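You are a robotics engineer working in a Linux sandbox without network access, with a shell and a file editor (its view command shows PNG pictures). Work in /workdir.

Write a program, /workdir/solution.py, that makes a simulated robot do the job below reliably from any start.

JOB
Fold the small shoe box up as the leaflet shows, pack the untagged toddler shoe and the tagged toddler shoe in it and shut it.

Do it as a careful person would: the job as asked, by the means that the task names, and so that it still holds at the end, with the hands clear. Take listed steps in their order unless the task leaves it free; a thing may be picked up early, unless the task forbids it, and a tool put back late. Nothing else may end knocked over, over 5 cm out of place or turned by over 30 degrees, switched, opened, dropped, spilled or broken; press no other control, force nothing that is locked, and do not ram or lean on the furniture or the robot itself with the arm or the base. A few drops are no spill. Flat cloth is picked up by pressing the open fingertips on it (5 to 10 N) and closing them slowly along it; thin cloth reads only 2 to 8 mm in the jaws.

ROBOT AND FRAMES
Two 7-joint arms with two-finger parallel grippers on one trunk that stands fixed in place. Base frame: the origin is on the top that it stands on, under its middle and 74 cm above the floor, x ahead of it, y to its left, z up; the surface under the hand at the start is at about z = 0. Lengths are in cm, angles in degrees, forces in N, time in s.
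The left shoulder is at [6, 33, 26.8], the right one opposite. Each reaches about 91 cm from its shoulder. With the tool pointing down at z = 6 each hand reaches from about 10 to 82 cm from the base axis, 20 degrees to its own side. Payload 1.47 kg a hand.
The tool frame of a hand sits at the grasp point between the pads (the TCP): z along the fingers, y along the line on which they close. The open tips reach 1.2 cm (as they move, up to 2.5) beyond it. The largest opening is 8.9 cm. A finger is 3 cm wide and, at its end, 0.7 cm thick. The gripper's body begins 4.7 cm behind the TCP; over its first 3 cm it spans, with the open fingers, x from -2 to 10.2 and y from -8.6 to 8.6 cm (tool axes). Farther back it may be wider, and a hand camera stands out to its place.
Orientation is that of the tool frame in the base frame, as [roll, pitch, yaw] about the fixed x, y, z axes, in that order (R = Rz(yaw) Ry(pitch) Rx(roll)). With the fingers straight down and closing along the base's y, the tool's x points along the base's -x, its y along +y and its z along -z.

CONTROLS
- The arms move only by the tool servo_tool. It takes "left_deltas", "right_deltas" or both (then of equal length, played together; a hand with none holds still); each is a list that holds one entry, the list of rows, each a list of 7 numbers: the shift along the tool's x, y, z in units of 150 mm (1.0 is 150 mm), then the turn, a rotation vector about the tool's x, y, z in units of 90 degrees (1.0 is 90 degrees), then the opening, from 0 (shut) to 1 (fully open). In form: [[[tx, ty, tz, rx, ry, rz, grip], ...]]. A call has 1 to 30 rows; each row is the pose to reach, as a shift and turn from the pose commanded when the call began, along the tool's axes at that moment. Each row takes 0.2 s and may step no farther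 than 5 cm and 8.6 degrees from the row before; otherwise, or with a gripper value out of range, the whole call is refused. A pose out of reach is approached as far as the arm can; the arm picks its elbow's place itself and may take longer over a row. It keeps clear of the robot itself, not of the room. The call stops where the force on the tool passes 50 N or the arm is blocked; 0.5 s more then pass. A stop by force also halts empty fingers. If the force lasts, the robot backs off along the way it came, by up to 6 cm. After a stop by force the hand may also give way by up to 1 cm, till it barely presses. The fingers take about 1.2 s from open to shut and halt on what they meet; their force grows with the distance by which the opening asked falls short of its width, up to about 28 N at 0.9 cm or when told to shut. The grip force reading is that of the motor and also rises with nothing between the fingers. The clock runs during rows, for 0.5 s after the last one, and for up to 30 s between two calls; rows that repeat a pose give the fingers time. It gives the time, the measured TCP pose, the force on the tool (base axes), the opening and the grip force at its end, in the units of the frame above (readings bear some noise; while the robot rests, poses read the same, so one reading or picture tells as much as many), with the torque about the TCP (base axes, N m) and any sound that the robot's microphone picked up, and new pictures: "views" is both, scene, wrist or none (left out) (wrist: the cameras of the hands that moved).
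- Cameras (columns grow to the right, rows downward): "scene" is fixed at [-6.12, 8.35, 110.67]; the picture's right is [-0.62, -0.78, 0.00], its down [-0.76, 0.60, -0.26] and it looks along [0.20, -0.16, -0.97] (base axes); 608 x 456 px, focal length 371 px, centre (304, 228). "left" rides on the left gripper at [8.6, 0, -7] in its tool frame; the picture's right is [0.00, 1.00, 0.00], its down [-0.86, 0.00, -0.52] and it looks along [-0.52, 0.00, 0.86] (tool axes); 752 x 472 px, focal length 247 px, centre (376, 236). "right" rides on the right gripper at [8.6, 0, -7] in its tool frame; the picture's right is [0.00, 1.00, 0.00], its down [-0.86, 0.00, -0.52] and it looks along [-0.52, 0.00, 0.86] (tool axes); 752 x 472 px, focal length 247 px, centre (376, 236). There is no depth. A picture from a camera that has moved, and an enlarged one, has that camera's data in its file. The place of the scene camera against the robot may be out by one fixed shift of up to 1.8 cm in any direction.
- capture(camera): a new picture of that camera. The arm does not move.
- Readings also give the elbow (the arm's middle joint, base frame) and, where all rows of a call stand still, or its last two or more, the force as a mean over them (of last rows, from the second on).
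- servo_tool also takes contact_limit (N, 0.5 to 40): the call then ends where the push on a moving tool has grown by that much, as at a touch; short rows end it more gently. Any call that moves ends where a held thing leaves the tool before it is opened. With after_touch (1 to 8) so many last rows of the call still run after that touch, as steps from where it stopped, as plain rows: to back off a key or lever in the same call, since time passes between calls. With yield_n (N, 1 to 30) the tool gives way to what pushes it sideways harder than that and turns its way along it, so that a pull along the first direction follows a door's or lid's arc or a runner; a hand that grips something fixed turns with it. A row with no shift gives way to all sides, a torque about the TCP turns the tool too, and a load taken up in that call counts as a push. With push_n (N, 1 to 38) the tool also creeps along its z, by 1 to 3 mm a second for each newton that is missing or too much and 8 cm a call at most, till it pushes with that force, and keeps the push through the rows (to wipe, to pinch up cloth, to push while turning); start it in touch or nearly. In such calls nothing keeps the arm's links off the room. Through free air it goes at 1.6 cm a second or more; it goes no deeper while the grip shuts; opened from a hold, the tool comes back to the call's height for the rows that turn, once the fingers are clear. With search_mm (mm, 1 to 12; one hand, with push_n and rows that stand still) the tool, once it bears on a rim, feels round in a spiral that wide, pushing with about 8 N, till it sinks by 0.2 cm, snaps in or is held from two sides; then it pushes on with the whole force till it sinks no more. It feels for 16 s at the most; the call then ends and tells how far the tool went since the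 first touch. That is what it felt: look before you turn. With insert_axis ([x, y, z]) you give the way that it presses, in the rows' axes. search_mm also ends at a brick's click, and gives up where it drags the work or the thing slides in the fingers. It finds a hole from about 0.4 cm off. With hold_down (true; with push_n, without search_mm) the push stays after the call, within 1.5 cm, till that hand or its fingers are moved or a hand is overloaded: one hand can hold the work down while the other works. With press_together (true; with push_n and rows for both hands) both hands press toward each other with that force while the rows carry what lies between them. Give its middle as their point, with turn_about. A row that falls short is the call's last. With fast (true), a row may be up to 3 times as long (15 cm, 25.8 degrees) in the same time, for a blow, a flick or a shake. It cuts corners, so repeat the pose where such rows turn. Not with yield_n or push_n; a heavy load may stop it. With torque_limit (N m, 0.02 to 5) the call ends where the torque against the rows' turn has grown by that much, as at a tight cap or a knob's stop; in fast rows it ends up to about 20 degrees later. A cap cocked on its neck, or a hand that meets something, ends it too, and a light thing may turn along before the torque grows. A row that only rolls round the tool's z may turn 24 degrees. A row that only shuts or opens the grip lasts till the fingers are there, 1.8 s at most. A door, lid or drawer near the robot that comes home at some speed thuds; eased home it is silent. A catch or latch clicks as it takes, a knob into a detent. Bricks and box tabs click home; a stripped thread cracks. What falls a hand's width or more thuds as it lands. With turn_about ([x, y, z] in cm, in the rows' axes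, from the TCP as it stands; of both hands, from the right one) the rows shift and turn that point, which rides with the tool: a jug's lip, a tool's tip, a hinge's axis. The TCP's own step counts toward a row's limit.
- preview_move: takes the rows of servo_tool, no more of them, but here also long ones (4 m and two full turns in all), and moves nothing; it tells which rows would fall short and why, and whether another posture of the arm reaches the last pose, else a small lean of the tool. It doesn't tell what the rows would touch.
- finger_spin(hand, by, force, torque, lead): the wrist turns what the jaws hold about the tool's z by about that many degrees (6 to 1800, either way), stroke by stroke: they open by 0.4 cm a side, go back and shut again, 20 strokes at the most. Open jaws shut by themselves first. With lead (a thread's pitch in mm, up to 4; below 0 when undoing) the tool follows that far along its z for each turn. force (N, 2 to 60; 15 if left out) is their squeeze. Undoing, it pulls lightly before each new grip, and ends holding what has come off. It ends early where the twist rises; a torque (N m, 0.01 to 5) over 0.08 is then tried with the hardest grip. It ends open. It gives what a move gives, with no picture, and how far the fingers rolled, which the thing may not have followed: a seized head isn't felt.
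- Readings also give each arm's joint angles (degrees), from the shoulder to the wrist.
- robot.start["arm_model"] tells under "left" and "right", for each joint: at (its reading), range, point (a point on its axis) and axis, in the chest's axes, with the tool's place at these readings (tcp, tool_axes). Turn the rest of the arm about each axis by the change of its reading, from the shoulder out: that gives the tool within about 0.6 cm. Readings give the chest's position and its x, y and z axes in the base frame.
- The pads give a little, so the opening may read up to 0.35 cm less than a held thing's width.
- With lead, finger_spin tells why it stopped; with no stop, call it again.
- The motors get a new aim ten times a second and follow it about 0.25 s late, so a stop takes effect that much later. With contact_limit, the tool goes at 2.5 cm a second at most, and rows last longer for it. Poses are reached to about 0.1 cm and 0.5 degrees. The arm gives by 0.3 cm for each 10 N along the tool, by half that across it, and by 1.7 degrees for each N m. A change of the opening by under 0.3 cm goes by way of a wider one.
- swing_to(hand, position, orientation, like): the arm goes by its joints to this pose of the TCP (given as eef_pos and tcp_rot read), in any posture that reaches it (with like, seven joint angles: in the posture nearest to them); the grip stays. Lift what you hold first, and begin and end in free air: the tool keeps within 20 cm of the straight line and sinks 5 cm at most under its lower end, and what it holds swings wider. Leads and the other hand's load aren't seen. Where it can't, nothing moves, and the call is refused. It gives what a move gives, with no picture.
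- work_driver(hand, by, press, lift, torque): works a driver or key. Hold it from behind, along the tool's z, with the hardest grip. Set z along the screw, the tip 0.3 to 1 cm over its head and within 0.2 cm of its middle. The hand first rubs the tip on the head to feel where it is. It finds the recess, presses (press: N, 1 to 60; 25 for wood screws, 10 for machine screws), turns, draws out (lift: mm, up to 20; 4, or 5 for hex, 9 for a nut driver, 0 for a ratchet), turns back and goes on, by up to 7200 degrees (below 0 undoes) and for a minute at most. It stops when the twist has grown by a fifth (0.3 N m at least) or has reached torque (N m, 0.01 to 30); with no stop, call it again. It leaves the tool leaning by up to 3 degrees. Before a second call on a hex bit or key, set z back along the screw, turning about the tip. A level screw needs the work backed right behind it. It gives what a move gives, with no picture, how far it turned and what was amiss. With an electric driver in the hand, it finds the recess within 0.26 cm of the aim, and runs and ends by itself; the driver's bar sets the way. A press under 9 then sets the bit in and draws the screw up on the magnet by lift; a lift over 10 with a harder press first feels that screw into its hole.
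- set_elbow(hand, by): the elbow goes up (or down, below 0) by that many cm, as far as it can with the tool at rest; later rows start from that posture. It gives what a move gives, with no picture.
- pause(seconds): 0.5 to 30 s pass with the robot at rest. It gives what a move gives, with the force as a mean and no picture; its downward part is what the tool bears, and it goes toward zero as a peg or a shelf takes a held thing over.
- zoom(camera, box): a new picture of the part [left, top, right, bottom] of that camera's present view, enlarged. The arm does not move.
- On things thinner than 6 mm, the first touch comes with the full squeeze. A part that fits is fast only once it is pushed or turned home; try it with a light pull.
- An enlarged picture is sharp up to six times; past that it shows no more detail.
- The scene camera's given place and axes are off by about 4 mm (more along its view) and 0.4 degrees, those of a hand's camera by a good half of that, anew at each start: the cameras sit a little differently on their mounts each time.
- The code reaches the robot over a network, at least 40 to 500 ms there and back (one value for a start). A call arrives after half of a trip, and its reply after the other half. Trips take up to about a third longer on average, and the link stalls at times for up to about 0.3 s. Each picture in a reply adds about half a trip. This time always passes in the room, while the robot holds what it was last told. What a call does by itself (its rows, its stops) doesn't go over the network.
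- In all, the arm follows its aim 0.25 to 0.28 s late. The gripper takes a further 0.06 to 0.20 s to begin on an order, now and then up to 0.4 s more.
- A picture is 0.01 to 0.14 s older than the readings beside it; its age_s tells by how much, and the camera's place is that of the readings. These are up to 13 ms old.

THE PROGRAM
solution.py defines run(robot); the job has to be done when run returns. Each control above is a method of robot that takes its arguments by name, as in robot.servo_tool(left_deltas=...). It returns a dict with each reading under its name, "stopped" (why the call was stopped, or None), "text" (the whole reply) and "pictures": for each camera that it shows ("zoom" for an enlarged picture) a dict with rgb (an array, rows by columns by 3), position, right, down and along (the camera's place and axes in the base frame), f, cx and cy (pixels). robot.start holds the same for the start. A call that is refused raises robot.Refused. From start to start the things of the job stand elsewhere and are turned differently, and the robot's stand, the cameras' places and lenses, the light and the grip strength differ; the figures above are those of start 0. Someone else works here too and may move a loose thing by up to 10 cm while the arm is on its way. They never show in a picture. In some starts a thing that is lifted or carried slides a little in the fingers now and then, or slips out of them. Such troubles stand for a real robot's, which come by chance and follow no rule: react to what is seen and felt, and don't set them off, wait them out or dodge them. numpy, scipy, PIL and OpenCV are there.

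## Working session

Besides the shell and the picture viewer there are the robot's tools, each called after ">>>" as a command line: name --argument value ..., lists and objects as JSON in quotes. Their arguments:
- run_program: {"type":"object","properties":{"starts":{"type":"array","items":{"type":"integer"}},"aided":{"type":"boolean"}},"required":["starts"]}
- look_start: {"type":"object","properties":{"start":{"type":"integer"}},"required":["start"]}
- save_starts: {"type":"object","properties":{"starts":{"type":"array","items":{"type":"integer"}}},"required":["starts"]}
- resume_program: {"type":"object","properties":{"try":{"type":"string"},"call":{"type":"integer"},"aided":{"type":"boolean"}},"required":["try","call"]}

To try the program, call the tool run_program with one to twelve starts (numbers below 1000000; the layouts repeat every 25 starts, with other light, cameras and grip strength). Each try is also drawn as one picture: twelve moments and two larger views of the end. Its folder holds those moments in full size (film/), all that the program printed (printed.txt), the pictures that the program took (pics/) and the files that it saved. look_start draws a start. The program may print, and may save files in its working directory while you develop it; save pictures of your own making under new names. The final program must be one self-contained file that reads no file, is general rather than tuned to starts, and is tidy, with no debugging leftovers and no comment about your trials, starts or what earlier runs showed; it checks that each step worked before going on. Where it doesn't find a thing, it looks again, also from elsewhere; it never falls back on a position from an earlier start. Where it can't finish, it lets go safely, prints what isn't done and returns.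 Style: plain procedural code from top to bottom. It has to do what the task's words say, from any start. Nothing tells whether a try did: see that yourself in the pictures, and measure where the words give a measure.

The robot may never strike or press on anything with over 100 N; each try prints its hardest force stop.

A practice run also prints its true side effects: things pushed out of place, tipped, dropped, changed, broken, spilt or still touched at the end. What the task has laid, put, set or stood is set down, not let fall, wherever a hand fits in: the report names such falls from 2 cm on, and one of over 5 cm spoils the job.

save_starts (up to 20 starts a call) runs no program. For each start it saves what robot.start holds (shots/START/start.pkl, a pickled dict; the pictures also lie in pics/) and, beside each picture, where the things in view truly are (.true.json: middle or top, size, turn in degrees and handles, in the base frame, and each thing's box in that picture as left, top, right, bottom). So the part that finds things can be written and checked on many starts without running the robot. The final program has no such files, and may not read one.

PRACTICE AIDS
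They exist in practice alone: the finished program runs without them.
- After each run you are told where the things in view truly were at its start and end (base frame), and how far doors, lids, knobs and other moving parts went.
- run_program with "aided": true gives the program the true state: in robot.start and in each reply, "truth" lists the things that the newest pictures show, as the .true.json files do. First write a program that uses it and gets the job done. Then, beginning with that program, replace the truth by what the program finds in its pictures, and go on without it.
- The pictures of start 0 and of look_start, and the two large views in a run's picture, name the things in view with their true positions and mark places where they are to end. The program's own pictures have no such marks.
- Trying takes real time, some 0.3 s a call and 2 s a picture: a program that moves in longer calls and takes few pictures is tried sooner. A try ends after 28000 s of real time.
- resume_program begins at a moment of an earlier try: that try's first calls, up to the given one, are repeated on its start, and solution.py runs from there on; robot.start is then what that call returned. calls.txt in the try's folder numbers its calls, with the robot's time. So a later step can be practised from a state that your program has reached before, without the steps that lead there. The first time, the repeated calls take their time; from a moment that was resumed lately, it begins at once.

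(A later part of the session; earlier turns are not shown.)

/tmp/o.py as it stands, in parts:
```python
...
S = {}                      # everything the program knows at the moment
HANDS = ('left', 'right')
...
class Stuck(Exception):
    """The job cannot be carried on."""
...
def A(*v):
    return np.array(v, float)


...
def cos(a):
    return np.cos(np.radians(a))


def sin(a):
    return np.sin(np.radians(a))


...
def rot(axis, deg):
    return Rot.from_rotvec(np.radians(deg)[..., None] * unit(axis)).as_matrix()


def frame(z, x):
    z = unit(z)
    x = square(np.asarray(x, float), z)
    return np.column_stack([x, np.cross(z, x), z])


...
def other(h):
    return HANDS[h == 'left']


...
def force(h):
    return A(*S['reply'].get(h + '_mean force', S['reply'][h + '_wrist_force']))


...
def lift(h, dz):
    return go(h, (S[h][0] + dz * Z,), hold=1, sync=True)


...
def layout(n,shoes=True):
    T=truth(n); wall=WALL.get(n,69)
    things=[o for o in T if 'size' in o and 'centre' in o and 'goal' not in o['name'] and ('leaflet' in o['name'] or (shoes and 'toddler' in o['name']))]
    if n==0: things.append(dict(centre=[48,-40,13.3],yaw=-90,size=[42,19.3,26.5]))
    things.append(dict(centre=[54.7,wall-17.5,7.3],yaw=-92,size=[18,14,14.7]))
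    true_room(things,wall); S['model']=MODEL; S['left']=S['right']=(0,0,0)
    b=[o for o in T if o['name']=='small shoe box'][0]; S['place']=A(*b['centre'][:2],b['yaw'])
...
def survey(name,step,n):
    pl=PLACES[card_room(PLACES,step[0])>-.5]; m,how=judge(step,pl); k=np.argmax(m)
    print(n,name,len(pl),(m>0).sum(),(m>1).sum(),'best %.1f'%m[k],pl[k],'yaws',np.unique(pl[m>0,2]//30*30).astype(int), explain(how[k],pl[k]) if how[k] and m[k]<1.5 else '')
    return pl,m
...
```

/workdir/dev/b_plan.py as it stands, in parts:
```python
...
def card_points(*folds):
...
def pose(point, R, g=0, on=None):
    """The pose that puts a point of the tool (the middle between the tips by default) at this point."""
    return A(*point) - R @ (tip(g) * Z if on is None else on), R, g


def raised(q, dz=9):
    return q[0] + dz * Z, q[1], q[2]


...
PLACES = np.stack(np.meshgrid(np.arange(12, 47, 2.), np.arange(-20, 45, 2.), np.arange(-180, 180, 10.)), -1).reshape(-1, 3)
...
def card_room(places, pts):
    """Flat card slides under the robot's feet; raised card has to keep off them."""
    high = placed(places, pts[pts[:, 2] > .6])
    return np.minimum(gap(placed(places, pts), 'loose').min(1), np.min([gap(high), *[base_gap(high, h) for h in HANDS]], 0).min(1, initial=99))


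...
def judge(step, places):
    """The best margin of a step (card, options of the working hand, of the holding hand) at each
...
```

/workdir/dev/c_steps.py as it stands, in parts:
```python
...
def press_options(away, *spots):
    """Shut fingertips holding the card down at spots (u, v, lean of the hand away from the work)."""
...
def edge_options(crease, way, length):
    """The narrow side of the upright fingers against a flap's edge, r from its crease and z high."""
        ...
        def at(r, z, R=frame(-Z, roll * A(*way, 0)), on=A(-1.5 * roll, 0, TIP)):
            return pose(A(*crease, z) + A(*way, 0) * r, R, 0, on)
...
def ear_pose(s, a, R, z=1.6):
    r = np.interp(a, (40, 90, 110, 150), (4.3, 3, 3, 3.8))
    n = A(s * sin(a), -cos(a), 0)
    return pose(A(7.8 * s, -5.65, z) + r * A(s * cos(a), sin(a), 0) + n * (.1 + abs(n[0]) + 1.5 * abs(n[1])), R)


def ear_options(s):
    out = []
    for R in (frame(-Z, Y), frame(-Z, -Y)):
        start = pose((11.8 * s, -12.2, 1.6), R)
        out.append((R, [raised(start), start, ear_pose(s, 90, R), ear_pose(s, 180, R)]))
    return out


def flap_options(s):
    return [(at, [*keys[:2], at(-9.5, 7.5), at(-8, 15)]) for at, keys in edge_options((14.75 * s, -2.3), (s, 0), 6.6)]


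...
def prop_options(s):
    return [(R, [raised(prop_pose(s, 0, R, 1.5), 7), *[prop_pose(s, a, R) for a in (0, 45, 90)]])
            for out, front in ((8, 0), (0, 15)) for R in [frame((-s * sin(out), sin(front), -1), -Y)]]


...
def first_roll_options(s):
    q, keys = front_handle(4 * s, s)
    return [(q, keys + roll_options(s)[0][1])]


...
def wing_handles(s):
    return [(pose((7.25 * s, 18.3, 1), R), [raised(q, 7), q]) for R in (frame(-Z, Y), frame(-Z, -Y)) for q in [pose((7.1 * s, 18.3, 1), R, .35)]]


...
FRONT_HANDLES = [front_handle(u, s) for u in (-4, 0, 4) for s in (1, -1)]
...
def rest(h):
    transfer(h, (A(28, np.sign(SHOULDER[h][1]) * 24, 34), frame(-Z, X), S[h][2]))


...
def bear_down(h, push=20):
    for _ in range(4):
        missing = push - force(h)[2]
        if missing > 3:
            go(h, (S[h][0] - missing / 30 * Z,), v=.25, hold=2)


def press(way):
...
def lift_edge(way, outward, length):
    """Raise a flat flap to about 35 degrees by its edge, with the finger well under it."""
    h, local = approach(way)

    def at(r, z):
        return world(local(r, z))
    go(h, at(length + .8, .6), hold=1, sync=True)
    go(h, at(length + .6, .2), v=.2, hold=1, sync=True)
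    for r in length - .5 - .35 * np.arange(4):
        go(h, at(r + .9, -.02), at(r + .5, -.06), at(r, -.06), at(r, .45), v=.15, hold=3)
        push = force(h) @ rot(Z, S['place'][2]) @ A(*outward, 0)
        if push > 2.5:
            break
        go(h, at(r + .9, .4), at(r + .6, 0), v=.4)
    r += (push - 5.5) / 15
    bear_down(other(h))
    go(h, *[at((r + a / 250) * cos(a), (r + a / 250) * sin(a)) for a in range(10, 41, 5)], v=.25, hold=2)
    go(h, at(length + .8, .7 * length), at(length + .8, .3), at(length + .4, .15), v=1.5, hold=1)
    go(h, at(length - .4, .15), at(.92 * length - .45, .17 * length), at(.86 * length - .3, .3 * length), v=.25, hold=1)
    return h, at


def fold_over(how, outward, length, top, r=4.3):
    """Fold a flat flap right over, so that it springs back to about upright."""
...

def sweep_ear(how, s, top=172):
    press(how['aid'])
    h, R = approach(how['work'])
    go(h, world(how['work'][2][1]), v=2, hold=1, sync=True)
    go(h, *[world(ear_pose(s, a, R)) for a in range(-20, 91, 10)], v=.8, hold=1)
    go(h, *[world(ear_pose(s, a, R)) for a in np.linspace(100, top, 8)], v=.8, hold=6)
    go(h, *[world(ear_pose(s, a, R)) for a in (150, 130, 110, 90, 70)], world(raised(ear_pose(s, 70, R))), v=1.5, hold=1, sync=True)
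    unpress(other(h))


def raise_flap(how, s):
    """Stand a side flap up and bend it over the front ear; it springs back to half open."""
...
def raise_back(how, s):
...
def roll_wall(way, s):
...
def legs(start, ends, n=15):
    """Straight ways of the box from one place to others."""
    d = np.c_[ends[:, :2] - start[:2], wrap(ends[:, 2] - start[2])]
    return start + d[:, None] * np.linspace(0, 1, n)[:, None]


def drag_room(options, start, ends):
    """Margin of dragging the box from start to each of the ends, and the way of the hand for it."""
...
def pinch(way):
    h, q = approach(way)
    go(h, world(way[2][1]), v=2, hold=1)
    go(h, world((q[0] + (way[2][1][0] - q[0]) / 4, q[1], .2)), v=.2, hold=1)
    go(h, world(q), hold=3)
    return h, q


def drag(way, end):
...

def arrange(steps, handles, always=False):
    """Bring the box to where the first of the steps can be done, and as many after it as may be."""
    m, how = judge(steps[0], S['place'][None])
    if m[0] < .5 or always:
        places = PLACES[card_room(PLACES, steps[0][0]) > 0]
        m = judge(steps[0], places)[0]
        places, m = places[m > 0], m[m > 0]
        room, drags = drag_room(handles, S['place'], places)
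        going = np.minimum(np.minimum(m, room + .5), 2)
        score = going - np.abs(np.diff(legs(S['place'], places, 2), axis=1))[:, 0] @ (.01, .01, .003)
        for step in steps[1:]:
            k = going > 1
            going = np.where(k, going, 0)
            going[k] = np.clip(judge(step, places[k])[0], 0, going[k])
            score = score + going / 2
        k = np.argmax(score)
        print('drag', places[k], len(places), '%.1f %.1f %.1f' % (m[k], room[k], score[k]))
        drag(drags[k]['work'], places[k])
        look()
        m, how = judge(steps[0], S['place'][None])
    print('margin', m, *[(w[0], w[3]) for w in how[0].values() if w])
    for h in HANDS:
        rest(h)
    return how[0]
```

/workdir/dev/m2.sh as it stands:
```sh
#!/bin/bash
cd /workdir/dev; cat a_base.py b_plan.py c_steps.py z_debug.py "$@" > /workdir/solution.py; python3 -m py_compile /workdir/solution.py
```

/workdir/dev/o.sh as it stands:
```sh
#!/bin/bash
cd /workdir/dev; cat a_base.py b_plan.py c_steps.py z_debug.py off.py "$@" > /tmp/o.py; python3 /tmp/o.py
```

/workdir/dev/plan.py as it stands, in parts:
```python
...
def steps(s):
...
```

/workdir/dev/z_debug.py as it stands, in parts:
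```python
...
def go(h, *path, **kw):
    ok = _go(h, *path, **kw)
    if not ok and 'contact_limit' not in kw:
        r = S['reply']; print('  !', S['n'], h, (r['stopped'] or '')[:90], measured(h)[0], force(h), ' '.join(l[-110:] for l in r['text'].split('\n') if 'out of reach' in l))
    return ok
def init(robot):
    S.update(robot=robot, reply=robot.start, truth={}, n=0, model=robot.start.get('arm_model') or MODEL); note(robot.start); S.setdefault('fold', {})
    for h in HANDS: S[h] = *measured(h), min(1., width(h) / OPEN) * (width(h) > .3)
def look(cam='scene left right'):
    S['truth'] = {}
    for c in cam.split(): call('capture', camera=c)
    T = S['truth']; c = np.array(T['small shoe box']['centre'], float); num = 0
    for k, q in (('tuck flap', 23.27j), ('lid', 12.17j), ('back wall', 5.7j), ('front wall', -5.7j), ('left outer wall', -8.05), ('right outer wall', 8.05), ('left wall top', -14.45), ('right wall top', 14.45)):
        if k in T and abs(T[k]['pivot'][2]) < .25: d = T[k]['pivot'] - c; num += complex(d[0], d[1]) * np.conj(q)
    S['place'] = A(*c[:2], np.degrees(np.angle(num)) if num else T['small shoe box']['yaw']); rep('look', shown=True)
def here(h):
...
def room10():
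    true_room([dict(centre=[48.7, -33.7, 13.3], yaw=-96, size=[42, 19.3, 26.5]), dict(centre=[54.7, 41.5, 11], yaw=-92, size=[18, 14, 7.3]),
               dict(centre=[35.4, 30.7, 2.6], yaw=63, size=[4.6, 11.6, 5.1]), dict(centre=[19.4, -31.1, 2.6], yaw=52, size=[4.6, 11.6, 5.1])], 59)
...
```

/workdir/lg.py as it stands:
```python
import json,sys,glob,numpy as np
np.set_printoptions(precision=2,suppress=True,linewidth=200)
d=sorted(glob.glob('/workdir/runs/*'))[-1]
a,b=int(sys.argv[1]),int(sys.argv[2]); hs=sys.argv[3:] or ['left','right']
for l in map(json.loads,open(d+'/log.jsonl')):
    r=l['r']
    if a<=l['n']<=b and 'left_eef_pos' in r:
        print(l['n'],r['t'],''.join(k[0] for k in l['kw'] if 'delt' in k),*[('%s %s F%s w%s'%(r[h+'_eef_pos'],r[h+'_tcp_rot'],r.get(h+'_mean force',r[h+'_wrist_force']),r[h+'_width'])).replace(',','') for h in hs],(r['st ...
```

```bash
cd /workdir/dev && python3 - <<'EOF'
import re
s=open('c_steps.py').read()
s=s.replace('''    for R in (frame(-Z, Y), frame(-Z, -Y)):
        start = pose((11.8 * s, -12.2, 1.6), R)
        out.append((R, [raised(start), start, ear_pose(s, 90, R), ear_pose(s, 180, R)]))
    return out
''','''    for R in [frame((-s * sin(12), 0, -cos(12)), x) for x in (Y, -Y)]:
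        start = pose((11.8 * s, -12.2, 1.6), R)
        out.append((R, [raised(start), start, ear_pose(s, 90, R), ear_pose(s, 180, R)]))
    return out


def ear_holds(s):
    """Jaws on the far half of the front wall, keeping it just short of upright."""
    R = rot(X, 5) @ frame((s * sin(20), 0, -cos(20)), -s * X)
    q = pose((-3.2 * s, -7.3, 3.1), R, .85)
    return [(pose((-3.2 * s, -5.85, 2.2), R), [raised(q, 6), q])]
''')
s=s.replace('''    return [(pose((7.25 * s, 18.3, 1), R), [raised(q, 7), q]) for R in (frame(-Z, Y), frame(-Z, -Y)) for q in [pose((7.1 * s, 18.3, 1), R, .35)]]
''','''    return [(pose((7.25 * s, 18.3 - lean / 25, 1.3), R), [raised(q, 7), q]) for lean in (20, -20) for x in (Y, -Y)
            for R in [frame((0, -sin(lean), -cos(lean)), x)] for q in [pose((7.1 * s, 18.3 - lean / 25, 1.3), R, .35)]]
''')
s=s.replace('''def sweep_ear(how, s, top=172):
    press(how['aid'])
''','''def sweep_ear(how, s, top=172):
    pinch(how['aid'])
''')
s=s.replace('''        go(h, at(r + .9, -.02), at(r + .5, -.06), at(r, -.06), at(r, .45), v=.15, hold=3)
        push = force(h) @ rot(Z, S['place'][2]) @ A(*outward, 0)
''','''        for low in (-.06, 0, .04):
            if go(h, at(r + .9, low + .04), at(r + .5, low), at(r, low), at(r, .45), v=.15, hold=3):
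                break
            go(h, at(r + 1.1, .2), v=.3, hold=1, sync=True)
            bear_down(other(h))
        push = force(h) @ rot(Z, S['place'][2]) @ A(*outward, 0)
''')
i=s.index('def arrange(')
s=s[:i]+'''def route(steps, handles):
    """Drags that take the box to where the first of the steps can be done, and as many after it as may be."""
    room = card_room(PLACES, steps[0][0])
    places = PLACES[room > min(0, room.max() - .5)]
    m = judge(steps[0], places)[0]
    k = np.argsort(-m - np.arange(len(m)) % 7 * .01)[:400]
    k = k[m[k] >= min(0, m.max() - .3)]
    places, m = places[k], np.minimum(m[k], 2)
    later, going = 0, m
    for step in steps[1:]:
        going = np.clip(judge(step, places)[0], 0, np.maximum(going, 0))
        later = later + going / 4
    room, drags = drag_room(handles, S['place'], places)
    score = np.minimum(m, room + .5) + later * (room > 0) - np.abs(np.diff(legs(S['place'], places, 2), axis=1))[:, 0] @ (.01, .01, .002)
    k = np.argmax(score)
    best = min(m[k], room[k] + .5), [(drags[k], places[k])]
    if best[0] < min(.7, m.max() - .3):
        stops = PLACES[card_room(PLACES, card_points(S['fold'])) > 0]
        stops = stops[::len(stops) // 400 + 1]
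        first, drags = drag_room(handles, S['place'], stops)
        k = np.argsort(-first)[:max(20, (first > .5).sum())]
        stops, first, drags = stops[k], first[k], drags[k]
        for k in np.argsort(-m - later)[:100:7]:
            second, more = drag_room(handles, places[k], stops)
            both = np.minimum(np.minimum(first, second) + .5, m[k])
            j = np.argmax(both)
            if both[j] > best[0] + .2:
                best = both[j], [(drags[j], stops[j]), (more[j], places[k])]
    return best


def arrange(steps, handles):
    """The ways of the two hands for the first of the steps, after moving the box if there is no room."""
    for _ in range(4):
        m, how = judge(steps[0], S['place'][None])
        if m[0] > .5:
            break
        margin, drags = route(steps, handles)
        print('route %.1f > %.1f' % (m[0], margin), [d[1] for d in drags])
        if margin < m[0] + .5:
            break
        drag(drags[0][0]['work'], drags[0][1])
        look()
    else:
        m, how = judge(steps[0], S['place'][None])
    if m[0] < -1.5:
        raise Stuck('no room to work on the box')
    print('margin', m, *[(w[0], w[3]) for w in how[0].values() if w])
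    for h in HANDS:
        rest(h)
    return how[0]
'''
open('c_steps.py','w').write(s)
EOF
cat > d_seq.py <<'EOF'


def stages():
    """(name, fold when done, step, what to do)"""
    F = {'front': 84}
    out = [('front', 76, lambda: (card_points(F, {'front': 150}), edge_options((-3, -5.7), (0, -1), 6.3), press_options((0, 1), (-3, 16, 15))),
            lambda how: fold_over(how, (0, -1), 6.3, 154))]
    for s in (1, -1):
        out.append((('front ear', s), 80, lambda s=s: (card_points(F), ear_options(s), ear_holds(s)), lambda how, s=s: sweep_ear(how, s)))
    for s in (1, -1):
        out.append((('back ear', s), 84, lambda s=s: (card_points(F), edge_options((7.8 * s, 8.3), (s, 0), 5.4), press_options((-s, 0), (-13 * s, 4, 0), (-5 * s, 8.3, 22), (-13 * s, 4, 15))),
                    lambda how, s=s: fold_over(how, (s, 0), 5.4, 160, 3.8)))
    G = {**F, 'tuck': 90, ('wing', 1): 90, ('wing', -1): 90}
    out.append(('tuck', 88, lambda: (card_points(F, G), edge_options((0, 23.27), (0, 1), 6.1), press_options((0, -1), (0, 13.6, 25), (0, 13.6, 32))),
                lambda how: fold_over(how, (0, 1), 6.1, 170)))
    for s in (1, -1):
        out.append((('wing', s), 88, lambda s=s: (card_points(F, G), edge_options((7.25 * s, 17.9), (s, 0), 5.7), press_options((-1, 0), (-11, 18.5, 0), (-11, 18.5, 15)) if s > 0 else wing_handles(1)),
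                    lambda how, s=s: fold_over(how, (s, 0), 5.7, 164, 3.8)))
    out.append((('outer', 1), 20, lambda: (card_points(G), flap_options(1), press_options((-1, 0), (-13, -2, 0), (-13, -2, 15))), lambda how: raise_flap(how, 1)))
    return out
EOF
cat > t5.py <<'EOF'
exec(open('/workdir/dev/d_seq.py').read())
for n in (10,0,3,5,6):
    layout(n); S['fold']={'front':84}
    for name,_,step,_ in stages():
        t=time.time(); survey(str(name),step(),n)
EOF
time ./o.sh t5.py
```

```text
10 front 3516 609 358 best 3.0 [32. -4.  0.] yaws [-180 -120  -90  -60  -30    0   30   60   90  120  150] 
10 ('front ear', 1) 3931 583 365 best 3.0 [ 20.  -6. 110.] yaws [-150 -120  -90  -60  -30    0   30   60   90  120  150] 
10 ('front ear', -1) 3931 702 468 best 3.0 [  26.    2. -180.] yaws [-180 -150  -90    0   30   60   90  120  150] 
10 ('back ear', 1) 3931 1085 791 best 3.0 [30. -6. 20.] yaws [-180 -150 -120  -90  -60  -30    0   30   60   90  120  150] 
10 ('back ear', -1) 3931 1010 731 best 3.0 [34. -6. 30.] yaws [-180 -150 -120  -90  -60  -30    0   30   60   90  120  150] 
10 tuck 2372 475 0 best 0.7 [ 22.  -8. -60.] yaws [-180 -150 -120  -90  -60  -30    0   30   60   90  120  150] l0 ['loose-cam@0 1.1', 'room-cam@0 1.1'] | aid0 [] | apart 0.7 block-bodyL@2
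10 ('wing', 1) 2372 575 293 best 3.0 [32. -4. 10.] yaws [-180 -150 -120  -90  -60  -30    0   30   60   90  120  150] 
10 ('wing', -1) 2372 612 232 best 1.1 [ 16. -10. -20.] yaws [-180 -150 -120  -90  -60  -30    0   30   60   90  120  150] r30 [] | aid-30 [] | apart 1.1 block-bodyR@2
10 ('outer', 1) 3079 617 417 best 3.0 [34. -6. 50.] yaws [-180 -150 -120  -90  -60  -30    0   30   60   90  150] 
0 front 3009 827 579 best 3.0 [ 34.  -6. -10.] yaws [-180 -150 -120  -90  -60  -30    0   30   60   90  120  150] 
0 ('front ear', 1) 3285 623 384 best 3.0 [ 20. -10.  90.] yaws [-150 -120  -90  -60  -30    0   30   60   90  120  150] 
0 ('front ear', -1) 3285 613 384 best 3.0 [  24.    2. -180.] yaws [-180 -150 -120  -30    0   30   60   90  120  150] 
0 ('back ear', 1) 3285 1559 1316 best 3.0 [ 28. -12.   0.] yaws [-180 -150 -120  -90  -60  -30    0   30   60   90  120  150] 
0 ('back ear', -1) 3285 1541 1290 best 3.0 [ 34. -12.  10.] yaws [-180 -150 -120  -90  -60  -30    0   30   60   90  120  150] 
0 tuck 2590 673 0 best 0.7 [ 22. -16. -60.] yaws [-180 -150 -120  -90  -60  -30    0   30   60   90  120  150] l0 ['loose-cam@0 1.1', 'room-cam@0 1.1'] | aid0 [] | apart 0.7 block-bodyR@2
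0 ('wing', 1) 2590 886 517 best 3.0 [ 30. -12.   0.] yaws [-180 -150 -120  -90  -60  -30    0   30   60   90  120  150] 
0 ('wing', -1) 2590 836 288 best 1.1 [  30.    8. -180.] yaws [-180 -150 -120  -90  -60  -30    0   30   60   90  120  150] l0 [] | aid-30 [] | apart 1.1 block-bodyR@2
0 ('outer', 1) 3713 948 675 best 3.0 [34. -6. 50.] yaws [-180 -150 -120  -90  -60  -30    0   30   60   90  120  150] 
3 front 302 26 12 best 2.6 [12. 12. 80.] yaws [60 90] 
3 ('front ear', 1) 494 8 0 best 0.7 [24. 12. 40.] yaws [30 60] l0 [] | aid30 ['loose-cam@1 1.5', 'room-cam@1 1.5'] | apart 3.7 bodyR-block@3
3 ('front ear', -1) 494 1 0 best 0.1 [14. 12. 80.] yaws [60] r0 ['loose-cam@0 0.1', 'room-cam@0 0.1'] | aid30 [] | apart 3.4 bodyR-block@3
3 ('back ear', 1) 494 5 2 best 1.4 [18.  6. 20.] yaws [ 0 30] r0 [] | aid0 ['room-flange@0 1.4'] | apart 1.7 block-bodyL@2
3 ('back ear', -1) 494 0 0 best -0.3 [24. 12. 40.] yaws [] r30 ['room-bodyL@1 0.5', 'osh-flange@2 0.8'] | aid0 ['loose-linkR@1 0.8', 'room-linkR@1 0.8'] | apart 1.6 cam-block@2
3 tuck 326 4 0 best 0.4 [12. 10. 70.] yaws [60] r-30 ['room-f25@2 1.2', 'osh-flange@2 1.7'] | aid0 ['room-block@1 1.8'] | apart 0.7 block-bodyR@2
3 ('wing', 1) 326 0 0 best -0.8 [ 24.  22. 150.] yaws [] r30 ['room-f25@0 0.0', 'osh-flange@1 0.4'] | aid-30 [] | apart -0.6 C-flange@2
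3 ('wing', -1) 326 3 1 best 1.0 [ 16.  28. 140.] yaws [120 150] r30 ['roll 161'] | aid0 [] | apart 1.1 block-bodyR@2
3 ('outer', 1) 361 7 1 best 1.7 [28. 12. 40.] yaws [30 60] 
5 front 802 105 65 best 3.0 [ 32.  22. -10.] yaws [-180  -30    0   60   90  120  150] 
5 ('front ear', 1) 1010 85 49 best 2.5 [20. 18. 50.] yaws [  0  30  60  90 120] 
5 ('front ear', -1) 1010 103 64 best 3.0 [18. 18. 70.] yaws [ 0 30 60 90] 
5 ('back ear', 1) 1010 116 71 best 3.0 [  26.   32. -110.] yaws [-150 -120    0   30   60   90  120  150] 
5 ('back ear', -1) 1010 108 75 best 3.0 [32. 16. 50.] yaws [-180 -150 -120  -90    0   30   60   90  120  150] 
5 tuck 566 75 0 best 0.7 [ 30.  20. -10.] yaws [-180  -90  -60  -30    0   60   90  120  150] l0 [] | aid0 [] | apart 0.7 block-bodyR@2
5 ('wing', 1) 566 7 1 best 1.3 [  26.   38. -150.] yaws [-180 -150  150] r0 [] | aid-30 [] | apart 2.3 block-block@2
5 ('wing', -1) 566 37 11 best 1.1 [  24.   38. -160.] yaws [-180 -150   90  120  150] l0 [] | aid0 [] | apart 1.1 block-bodyR@2
5 ('outer', 1) 1010 141 101 best 3.0 [  30.   28. -100.] yaws [-120  -90    0   30   60   90  120] 
6 front 2544 451 307 best 3.0 [ 32.  16. -10.] yaws [-180 -150  -90  -30    0   30   60   90  120  150] 
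6 ('front ear', 1) 2859 330 196 best 3.0 [24. 16. 40.] yaws [-30   0  30  60  90 120] 
6 ('front ear', -1) 2859 317 214 best 3.0 [22. 14. 60.] yaws [  0  30  60  90 120] 
6 ('back ear', 1) 2859 578 451 best 3.0 [28. 12. 20.] yaws [-180 -150 -120  -90  -30    0   30   60   90  120  150] 
6 ('back ear', -1) 2859 548 381 best 3.0 [32. 12. 40.] yaws [-180 -150 -120  -90    0   30   60   90  120  150] 
6 tuck 1929 395 0 best 0.7 [ 32.  14. -10.] yaws [-180 -150  -90  -60  -30    0   30   60   90  120  150] l0 [] | aid0 [] | apart 0.7 block-bodyR@2
6 ('wing', 1) 1929 80 20 best 2.0 [  28.   34. -150.] yaws [-180 -150 -120  -90    0] 
6 ('wing', -1) 1929 292 106 best 1.1 [  28.   30. -180.] yaws [-180 -150 -120  -90  -60  -30   90  120  150] l0 ['loose-bodyL@3 1.2', 'room-bodyL@3 1.2'] | aid0 [] | apart 1.1 block-bodyR@2
6 ('outer', 1) 2597 388 266 best 3.0 [24. 10. 70.] yaws [-150 -120  -90    0   30   60   90  120] 
real	2m50.288s
user	2m28.233s
sys	0m21.782s
```

```bash
cd /workdir/dev && sed -i "s/S\['place'\] = A(\*c\[:2\], np.degrees(np.angle(num)) if num else T\['small shoe box'\]\['yaw'\]); rep('look', shown=True)/S['place'] = A(*c[:2], np.degrees(np.angle(num)) if num else T['small shoe box']['yaw']); truth_fold(); rep('look', shown=True)/" z_debug.py && sed -i 's/c_steps.py z_debug.py/c_steps.py d_seq.py z_debug.py/' m2.sh o.sh && cat > e22.py <<'EOF'
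def run(robot):
    init(robot); room10(); F=S['fold']; look('scene right'); lift('left',6)
    todo=stages()
    for i,(name,least,step,do) in enumerate(todo):
        for attempt in range(3):
            if F.get(name,0)>=least: break
            print('>',name)
            do(arrange([t[2]() for t in todo[i:i+3]],FRONT_HANDLES)); look()
    how=arrange([(card_points(*[{**F,'back':a,'lid':l} for a,l in ((0,0),(15,0),(45,-23),(90,-23))]),first_roll_options(1),prop_options(-1))],FRONT_HANDLES)
    print('R starts',S['n'])
    raise_back(how,-1); F.update(back=90,lid=-23)
    print('L starts',S['n'])
    roll_wall(how['work'],1); look()
EOF
./m2.sh e22.py
```

```text
(no output)
```

>>> resume_program --try "023_start10" --call 46 --aided true

```text
start 10: the program ran to its end; ended at 1042 s after 530 calls; force stops 0; side effects: baby box front is still touched; picture: runs/041_start10/film.png
truly, at the start (base frame, cm): small shoe box middle [17.3, 7.3, 0.1], turned -100.0 degrees; untagged toddler shoe middle [35.4, 30.7, 2.6], turned 63.0 degrees; small shoe box inside top [17.7, 7.3, 0.2], turned -100.0 degrees; tagged toddler shoe middle [19.4, -31.1, 2.6], turned 52.0 degrees; small shoe box tuck flap middle [43.0, 2.8, 0.1], turned to -0.0 degrees (shut 90.0, open 0.0); small shoe box right lid wing middle [33.1, -5.3, 0.1], turned to 0.0 degrees (shut 90.0, open 0.0); small shoe box lid middle [34.7, 4.3, 0.1], turned to -0.0 degrees (shut 90.0, open 0.0); box leaflet middle [48.7, -33.7, 13.3], turned -96.0 degrees; small shoe box right back ear middle [24.1, -4.4, 0.1], turned to 0.0 degrees (shut 90.0, open 0.0); small shoe box left lid wing middle [36.5, 13.7, 0.1], turned to 0.0 degrees (shut 90.0, open 0.0); packed blue carton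 middle [54.7, 41.5, 11.0], turned -92.0 degrees; small shoe box back wall middle [26.1, 5.8, 0.1], turned to -0.0 degrees (shut 90.0, open 0.0); small shoe box left back ear middle [27.7, 16.0, 0.1], turned to 0.0 degrees (shut 90.0, open 0.0); packed blue carton middle [54.5, 42.0, 3.7], turned -87.0 degrees; small shoe box left inner wall middle [20.5, 25.2, 0.1], turned to 0.0 degrees (shut 90.0, open 0.0); small shoe box right outer wall middle [15.3, -3.8, 0.1], turned to -0.0 degrees (shut 90.0, open 0.0)
truly, at the end (base frame, cm): small shoe box middle [35.1, 11.8, 2.6], turned 127.0 degrees; untagged toddler shoe middle [35.3, 30.6, 2.6], turned 65.0 degrees; small shoe box inside top [34.8, 11.6, 2.5], turned 127.0 degrees; tagged toddler shoe middle [19.4, -31.1, 2.6], turned 52.0 degrees; small shoe box right front ear middle [31.8, 19.1, 7.0], turned to 90.4 degrees (shut 90.0, open 0.0); small shoe box front wall middle [38.4, 14.3, 8.0], turned to 84.1 degrees (shut 90.0, open 0.0); small shoe box right outer wall middle [28.3, 20.8, 2.6], turned to 0.4 degrees (shut 90.0, open 0.0); small shoe box right wall top middle [26.2, 23.6, 2.6], turned to 1.1 degrees (shut 90.0, open 0.0); small shoe box right inner wall middle [24.0, 24.8, 4.8], turned to 47.7 degrees (shut 90.0, open 0.0); small shoe box right back ear middle [24.3, 13.4, 3.1], turned to 90.8 degrees (shut 90.0, open 0.0); small shoe box left front ear middle [41.3, 6.6, 7.0], turned to 89.6 degrees (shut 90.0, open 0.0); small shoe box left back ear middle [33.8, 0.9, 3.1], turned to 88.5 degrees (shut 90.0, open 0.0); small shoe box back wall middle [28.5, 6.8, 0.6], turned to 35.7 degrees (shut 90.0, open 0.0); small shoe box left lid wing middle [25.7, -4.2, 3.5], turned to 94.2 degrees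 (shut 90.0, open 0.0); small shoe box left outer wall middle [42.0, 2.8, 2.6], turned to 0.4 degrees (shut 90.0, open 0.0); small shoe box left wall top middle [44.0, 0.1, 2.6], turned to 1.0 degrees (shut 90.0, open 0.0)
truly, parts that move: small shoe box tuck flap turns from 90 (shut) to 0 (open) degrees: -0 at the start, -0 to 170.5 on the way, 96.9 at the end; small shoe box right lid wing turns from 90 (shut) to 0 (open) degrees: 0 at the start, 0 to 166.9 on the way, 89.8 at the end; small shoe box lid turns from 90 (shut) to 0 (open) degrees: -0 at the start, -25.4 to 0.5 on the way, -24.4 at the end; small shoe box right back ear turns from 90 (shut) to 0 (open) degrees: 0 at the start, 0 to 158.5 on the way, 90.8 at the end; small shoe box left lid wing turns from 90 (shut) to 0 (open) degrees: 0 at the start, -0.1 to 163.9 on the way, 94.2 at the end; small shoe box back wall turns from 90 (shut) to 0 (open) degrees: -0 at the start, -0.3 to 82.7 on the way, 35.7 at the end; small shoe box left back ear turns from 90 (shut) to 0 (open) degrees: 0 at the start, 0 to 162.6 on the way, 88.5 at the end; small shoe box left inner wall turns from 90 (shut) to 0 (open) degrees: 0 at the start, 0 to 0 on the way, -0 at the end
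 2 look box[23.6, 8.3, 0.1] -97.0
> front
margin [0.62] ('right', 30) ('left', 0)
 33 look fw=84 lfe=-2 rfe=-2 box[24.0, 8.3, 0.1] -98.0
> ('front ear', 1)
route -99.0 > 1.5 [array([  30.,    4., -100.])]
 48 look box[30.1, 4.1, 0.1] -100.0
margin [1.87] ('right', -30) ('left', 30)
 68 look rfe=90
> ('front ear', -1)
route -1.9 > 1.5 [array([  18.,   10., -100.]), array([20.,  8., 90.])]
 83 look box[18.0, 10.0, 0.1] -100.0
route -99.0 > 1.5 [array([ 20.,  10., 100.])]
 97 look box[20.1, 9.9, 0.1] 100.0
margin [2.1] ('right', 0) ('left', 30)
120 look lfe=90
> ('back ear', 1)
route -99.0 > 2.0 [array([ 30.,  14., 170.])]
135 look box[30.0, 14.0, 0.1] 170.0
margin [2.01] ('right', 0) ('left', 0)
165 look rbe=91
> ('back ear', -1)
margin [2.25] ('left', -30) ('right', 0)
193 look lbe=93
> tuck
margin [0.71] ('right', 0) ('left', -30)
222 look box[30.3, 14.0, 0.1] 170.0
> tuck
margin [0.71] ('right', 0) ('left', 0)
252 look tf=98 box[31.0, 14.8, 0.1] 169.0
> ('wing', 1)
route -0.8 > 2.0 [array([  28.,   14., -170.])]
267 look box[28.1, 14.0, 0.1] -170.0
margin [2.13] ('right', 0) ('left', -30)
295 look rlw=96
> ('wing', -1)
margin [1.06] ('left', 0) ('right', 0)
325 look llw=94 rlw=90 box[28.4, 14.0, 0.1] -170.0
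> ('outer', 1)
route 0.2 > 2.0 [array([  36.,   14., -170.])]
340 look box[36.1, 14.1, 0.1] -170.0
margin [1.96] ('right', 30) ('left', -30)
372 look riw=47
> ('outer', 1)
margin [1.82] ('right', 30) ('left', -30)
410 look 
> ('outer', 1)
margin [1.8] ('right', 30) ('left', -30)
450 look 
route -99.0 > 1.4 [array([ 34.,  10., 120.])]
467 look box[34.0, 10.1, 0.1] 120.0
margin [1.35] ('left', 30) ('right', 0)
R starts 469
484 back up p[-7.84 11.39 4.62] F[-0.9 3.4 1.3] w0.00 bw=25 fw=92 lbe=101 llw=116 lid=-2 box[34.3, 10.2, 0.2] 121.0
487 back up p[-7.8  8.43 6.32] F[-3.3 6.9 9.8] w0.00 bw=54 lbe=98 llw=135 lid=-9
490 back up p[-7.94 4.83 6.37] F[-5.9 2.5 10.7] w0.00 bw=82 lbe=91 llw=130 lid=-25
493 down p[-7.94 4.82 6.36] F[-4.9 1.9 13.1] w0.00 
L starts 497
504 over p[10.92 1.9  7.63] F[ 0.8 0.7 -0.1] w8.77 
507 rolled p[7.57 1.86 1.83] F[-0.2 -0.5 -0.5] w3.65 fw=85
510 ironed p[7.51 1.84 1.06] F[ 4.  4.6 13.2] w3.65 
513 closed p[7.93 1.86 1.55] F[-0. -0.1 0.1] w1.01 
516 pressed p[7.79 1.8 1. ] F[ 3.9 3.9 11. ] w1.01 
519 squeezed p[7.85 1.75 1.04] F[2.4 2.8 8.4] w0.20 fw=86 rfe=92 box[34.3, 10.5, 0.1] 121.0
522 open p[7.88 1.86 2.03] F[-0.1 -0.2 0.4] w3.00 fw=85 rfe=90
530 look bw=36 lbe=88 llw=94 box[35.1, 11.8, 2.6] 127.0
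```

View /workdir/runs/041_start10/film.png

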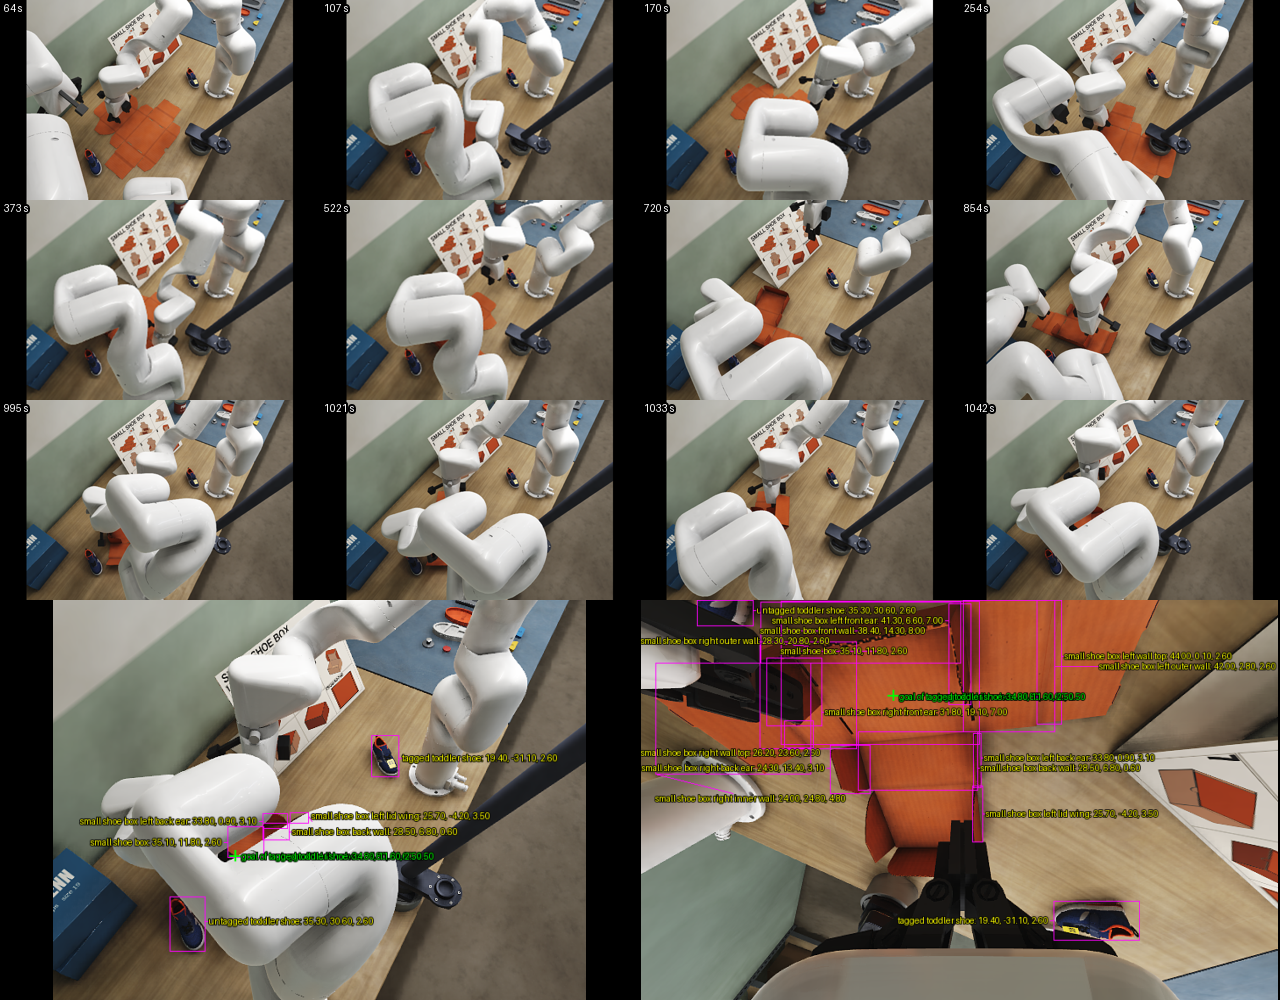

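```bash
cd /workdir && python3 lg.py 343 372 right; grep -l "raise_flap\|flap" runs/*/solution.py | tail -12; grep -h "riw\|row=" runs/03[3-9]*/printed.txt | head -30
```

```text
343 726.5  [27.99 -23.97 34.01] [-180.0 -0.1 -0.1] F[-0.3 -0.4 0.0] w3.08 
344 727.4  [27.99 -23.97 34.01] [-180.0 -0.2 -0.1] F[-0.4 -0.2 -0.1] w3.08 
345 728.8 l [27.99 -23.97 34.01] [-180.0 -0.2 -0.1] F[-0.05 -0.28 -0.11] w3.08 
346 730.5  [28.0 -23.99 34.01] [-180.0 -0.2 -0.1] F[0.7 -0.6 -0.8] w3.08 
347 732.2  [28.0 -23.98 34.01] [-180.0 -0.2 -0.1] F[0.8 0.8 -0.7] w3.08 
348 733.8  [27.99 -23.97 34.01] [-180.0 -0.2 -0.1] F[0.1 -0.1 -0.2] w3.08 
349 734.8 l [27.99 -23.97 34.01] [-180.0 -0.2 -0.1] F[-0.2 -0.6 0.7] w3.08 
350 736.2 l [27.99 -23.97 34.01] [-180.0 -0.2 -0.1] F[0.0 -0.4 -0.7] w3.08 
351 738.1 l [27.99 -23.98 34.01] [-180.0 -0.2 -0.1] F[-0.05 -0.12 -0.07] w3.08 
352 739.7 l [27.98 -23.98 34.01] [-180.0 -0.2 -0.1] F[-0.43 -0.16 -0.13] w3.08 
353 741.2 r [27.98 -23.98 34.02] [-180.0 -0.2 -0.1] F[0.31 0.21 0.1] w0.0 
354 742.8  [33.19 -15.39 25.08] [162.1 17.1 54.5] F[1.0 0.4 0.4] w0.0 
355 744.3  [28.45 -2.1 13.76] [-175.4 24.7 127.1] F[1.2 -0.5 0.3] w0.0 
356 746.0  [12.35 12.28 12.43] [-180.0 0.0 -169.8] F[-0.6 -0.8 -0.5] w0.0 
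357 747.0 r [12.52 12.2 12.41] [180.0 -0.1 -170.4] F[0.2 1.0 -0.1] w0.0 
358 748.4 r [12.39 12.32 2.92] [179.8 0.1 -170.0] F[0.1 0.0 -0.6] w0.0 
359 749.6 r [12.52 12.32 2.71] [-179.9 0.0 -170.0] F[-0.2 0.0 -0.6] w0.0 
360 753.7 r [13.4 12.4 2.89] [-179.8 -0.3 -169.7] F[-4.04 -1.29 -0.03] w0.0 
361 754.9 l [13.4 12.4 2.89] [-179.9 -0.2 -169.7] F[-4.2 -1.38 0.05] w0.0 
362 760.1 r [14.8 12.73 6.45] [-179.9 -0.2 -169.8] F[-4.31 -2.12 2.61] w0.0 
363 762.2 r [12.89 12.41 2.62] [-179.9 0.0 -170.0] F[-0.2 -0.5 -0.3] w0.0 
364 765.6 r [14.0 12.58 4.48] [-179.9 -0.3 -169.6] F[-6.5 -2.5 2.7] w0.0 
365 772.3 r [29.37 15.28 9.68] [-179.9 0.0 -170.0] F[0.11 0.04 -0.21] w0.0 
366 773.8 r [29.37 15.28 9.69] [-179.9 0.0 -170.0] F[0.13 0.03 0.25] w0.0 
367 776.2 r [23.77 14.38 17.57] [-179.9 0.0 -170.0] F[0.1 -0.5 0.2] w0.0 
368 777.2 l [23.77 14.37 17.53] [-179.9 0.0 -170.0] F[0.2 0.5 0.0] w0.0 
369 778.5 l [23.77 14.36 17.54] [-179.9 0.0 -170.0] F[0.3 0.2 0.3] w0.0 
runs/030_start10/solution.py
runs/031_start10/solution.py
runs/032_start10/solution.py
runs/033_start10/solution.py
runs/034_start10/solution.py
runs/035_start10/solution.py
runs/036_start10/solution.py
runs/037_start10/solution.py
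runs/038_start10/solution.py
runs/039_start10/solution.py
runs/040_start10/solution.py
runs/041_start10/solution.py
195 flap p[ 6.46 -1.02 7.29] F[0.5 0. 0.6] w0.03 box[31.9, -4.2, 0.1] 40.0 t0 fw=78 lbe=95 lfe=88 rbe=96 rfe=84 riw=94 row=67 rwt=11
203 look box[31.9, -4.2, 0.1] 40.0 t0 fw=78 lbe=95 lfe=88 rbe=96 rfe=76 riw=51 row=33
218 look box[35.9, -4.0, 0.1] 10.0 t0 fw=86 lbe=95 lfe=88 rbe=96 rfe=76 riw=51 row=25
 16 look box[36.1, -1.8, 0.1] 30.0 t0 fw=85 lfe=86 rbe=96 rfe=85 riw=45 row=40
 42 look box[36.5, -1.9, 0.1] 31.0 t0 lbe=96 lfe=86 rbe=96 riw=45
 59 look box[31.9, 2.0, 0.1] 100.0 t0 fw=85 lbe=95 lfe=86 rbe=96 rfe=85 riw=45 row=39
 71 back up p[-7.67 3.26 2.72] F[-0.4 0.9 2.8] w0.20 box[31.7, 2.2, 0.1] 101.0 t0 bw=90 fw=84 lbe=89 lfe=86 lid=-23 rbe=96 rfe=85 row=38
 74 down p[-7.68 3.25 2.71] F[-0.6 1.  6.2] w0.20 box[31.8, 2.2, 0.1] 101.0 t0 bw=90 fw=84 lbe=89 lfe=86 lid=-23 rbe=96 rfe=85 row=38
 80 (13, 8.3) p[17.7 -1.05 7.49] F[ 0.4 -0.2 -0.3] w8.78 box[31.8, 2.3, 0.1] 101.0 t0 bw=90 fw=84 lbe=89 lfe=86 lid=-23 rfe=85 riw=49 row=50 rwt=2
 83 (8.5, 9) p[13.25 -1.12 8.19] F[ 0.2 -0.1 -0.2] w8.78 box[31.8, 2.3, 0.1] 101.0 t0 bw=90 lbe=89 lfe=86 rbe=96 rfe=87 riw=57 row=72 rwt=4
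 86 (6, 8.3) p[10.79 -1.21 7.47] F[1.3 0.1 0.9] w8.78 box[31.8, 2.3, 0.1] 101.0 t0 bw=90 lbe=89 lfe=86 rbe=96 rfe=89 riw=66 row=85 rwt=6
 89 (4.7, 6.8) p[ 9.46 -1.14 6.05] F[-0.2 -0.4 -0.5] w8.78 box[31.8, 2.3, 0.1] 101.0 t0 bw=90 fw=83 lbe=89 lfe=86 rbe=96 rfe=90 riw=83 row=90 rwt=10
 92 (4.5, 5.5) p[ 8.81 -1.2  4.91] F[ 0.  0.1 -0.3] w8.06 box[31.8, 2.3, 0.1] 101.0 t0 bw=90 fw=83 lbe=89 lfe=86 rbe=96 rfe=90 riw=102 row=90 rwt=11
 95 (4.9, 3.8) p[ 8.31 -1.15 3.36] F[-1.2 0.1 0.7] w5.99 box[31.8, 2.3, 0.1] 101.0 t0 bw=90 fw=84 lbe=89 lfe=86 rbe=94 rfe=89 riw=128 row=89 rwt=9
 98 (5.8, 2.7) p[ 8.04 -1.12 2.57] F[-2.2 0.7 -0.5] w3.85 box[31.7, 2.4, 0.1] 102.0 t0 bw=90 fw=84 lbe=88 lfe=86 rbe=92 rfe=90 riw=139 row=90 rwt=15
101 (6.5, 2.5) p[ 7.9 -1.22 2.52] F[ 1.1 -0.9 -0.1] w1.63 box[31.7, 2.4, 0.1] 102.0 t0 bw=90 fw=84 lbe=88 lfe=86 rbe=91 rfe=90 riw=132 row=90 rwt=34
104 squeezed p[ 8.09 -1.3  2.5 ] F[ 3.8 -3.  0.1] w0.66 box[31.7, 2.2, 0.1] 102.0 t0 bw=90 fw=84 lbe=89 lfe=86 rbe=90 rfe=90 riw=126 row=90 rwt=53
 1 look box[31.9, 2.2, 0.1] 101.0 t0 bw=90 fw=84 lbe=90 lfe=86 rbe=90 rfe=90 riw=127 row=90 rwt=53
 1 start p[ 7.87 -1.32 2.49] F[ 2.7 -2.  0.7] w0.64 box[31.9, 2.2, 0.1] 101.0 t0 bw=90 fw=84 lbe=90 lfe=86 rbe=90 rfe=90 riw=127 row=90 rwt=53
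 4 down p[ 7.74 -1.39 2.41] F[ 6.3 0.4 10.3] w0.64 box[31.9, 2.1, 0.1] 100.0 t0 bw=90 fw=84 lbe=90 lfe=86 rbe=90 rfe=90 riw=126 row=90 rwt=54
 7 down p[ 7.67 -1.38 2.39] F[14.  6.2 28.6] w0.58 box[31.9, 2.0, 0.1] 100.0 t0 bw=90 fw=84 lbe=90 lfe=86 rbe=90 rfe=90 riw=125 row=90 rwt=55
 10 down p[ 7.54 -1.58 2.16] F[14.1 5. 34.2] w0.63 box[32.0, 1.9, 0.1] 100.0 t0 bw=90 fw=84 lbe=91 lfe=86 rbe=90 rfe=90 riw=124 row=90 rwt=55
 13 down p[ 7.53 -1.66 1.66] F[12.9 2.6 33.2] w0.63 box[32.0, 1.9, 0.1] 100.0 t0 bw=90 fw=84 lbe=91 lfe=86 rbe=90 rfe=90 riw=124 row=90 rwt=56
 16 open p[ 7.59 -1.2  1.14] F[ 1.5 -0.1 4.8] w1.81 box[31.8, 2.2, 0.1] 101.0 t0 bw=90 fw=84 lbe=89 lfe=86 rbe=90 rfe=90 riw=124 row=90 rwt=47
 19 open p[ 7.58 -1.21 1.18] F[-0.4 -0.1 0. ] w3.10 box[31.8, 2.2, 0.1] 101.0 t0 bw=90 fw=84 lbe=89 lfe=86 rbe=90 rfe=90 riw=119 row=90 rwt=45
 1 look box[31.9, 2.2, 0.1] 101.0 t0 bw=90 fw=84 lbe=90 lfe=86 rfe=90 riw=127 row=90 rwt=53
 2 open p[ 7.59 -1.13 2.47] F[ 1.3 -0.2 0.6] w1.27 box[31.8, 2.2, 0.1] 101.0 t0 bw=90 fw=84 lbe=89 lfe=86 rfe=90 riw=128 row=90 rwt=42
 5 lean p[7.76 1.75 2.93] F[ 8.7 -4.2 3.7] w1.43 box[30.9, 2.2, 0.1] 106.0 t0 bw=91 fw=84 lbe=85 lfe=86 rfe=90 riw=129 row=90 rwt=41
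 8 down p[7.74 1.86 2.48] F[10.6 -2.  6.4] w1.38 box[30.9, 2.2, 0.1] 106.0 t0 bw=91 fw=84 lbe=85 lfe=86 rfe=90 riw=128 row=90 rwt=43
 11 down p[7.75 1.88 2.15] F[ 8.2 -0.9 6.5] w1.32 box[30.9, 2.2, 0.1] 106.0 t0 bw=91 fw=84 lbe=85 lfe=86 rfe=90 riw=127 row=90 rwt=46
```

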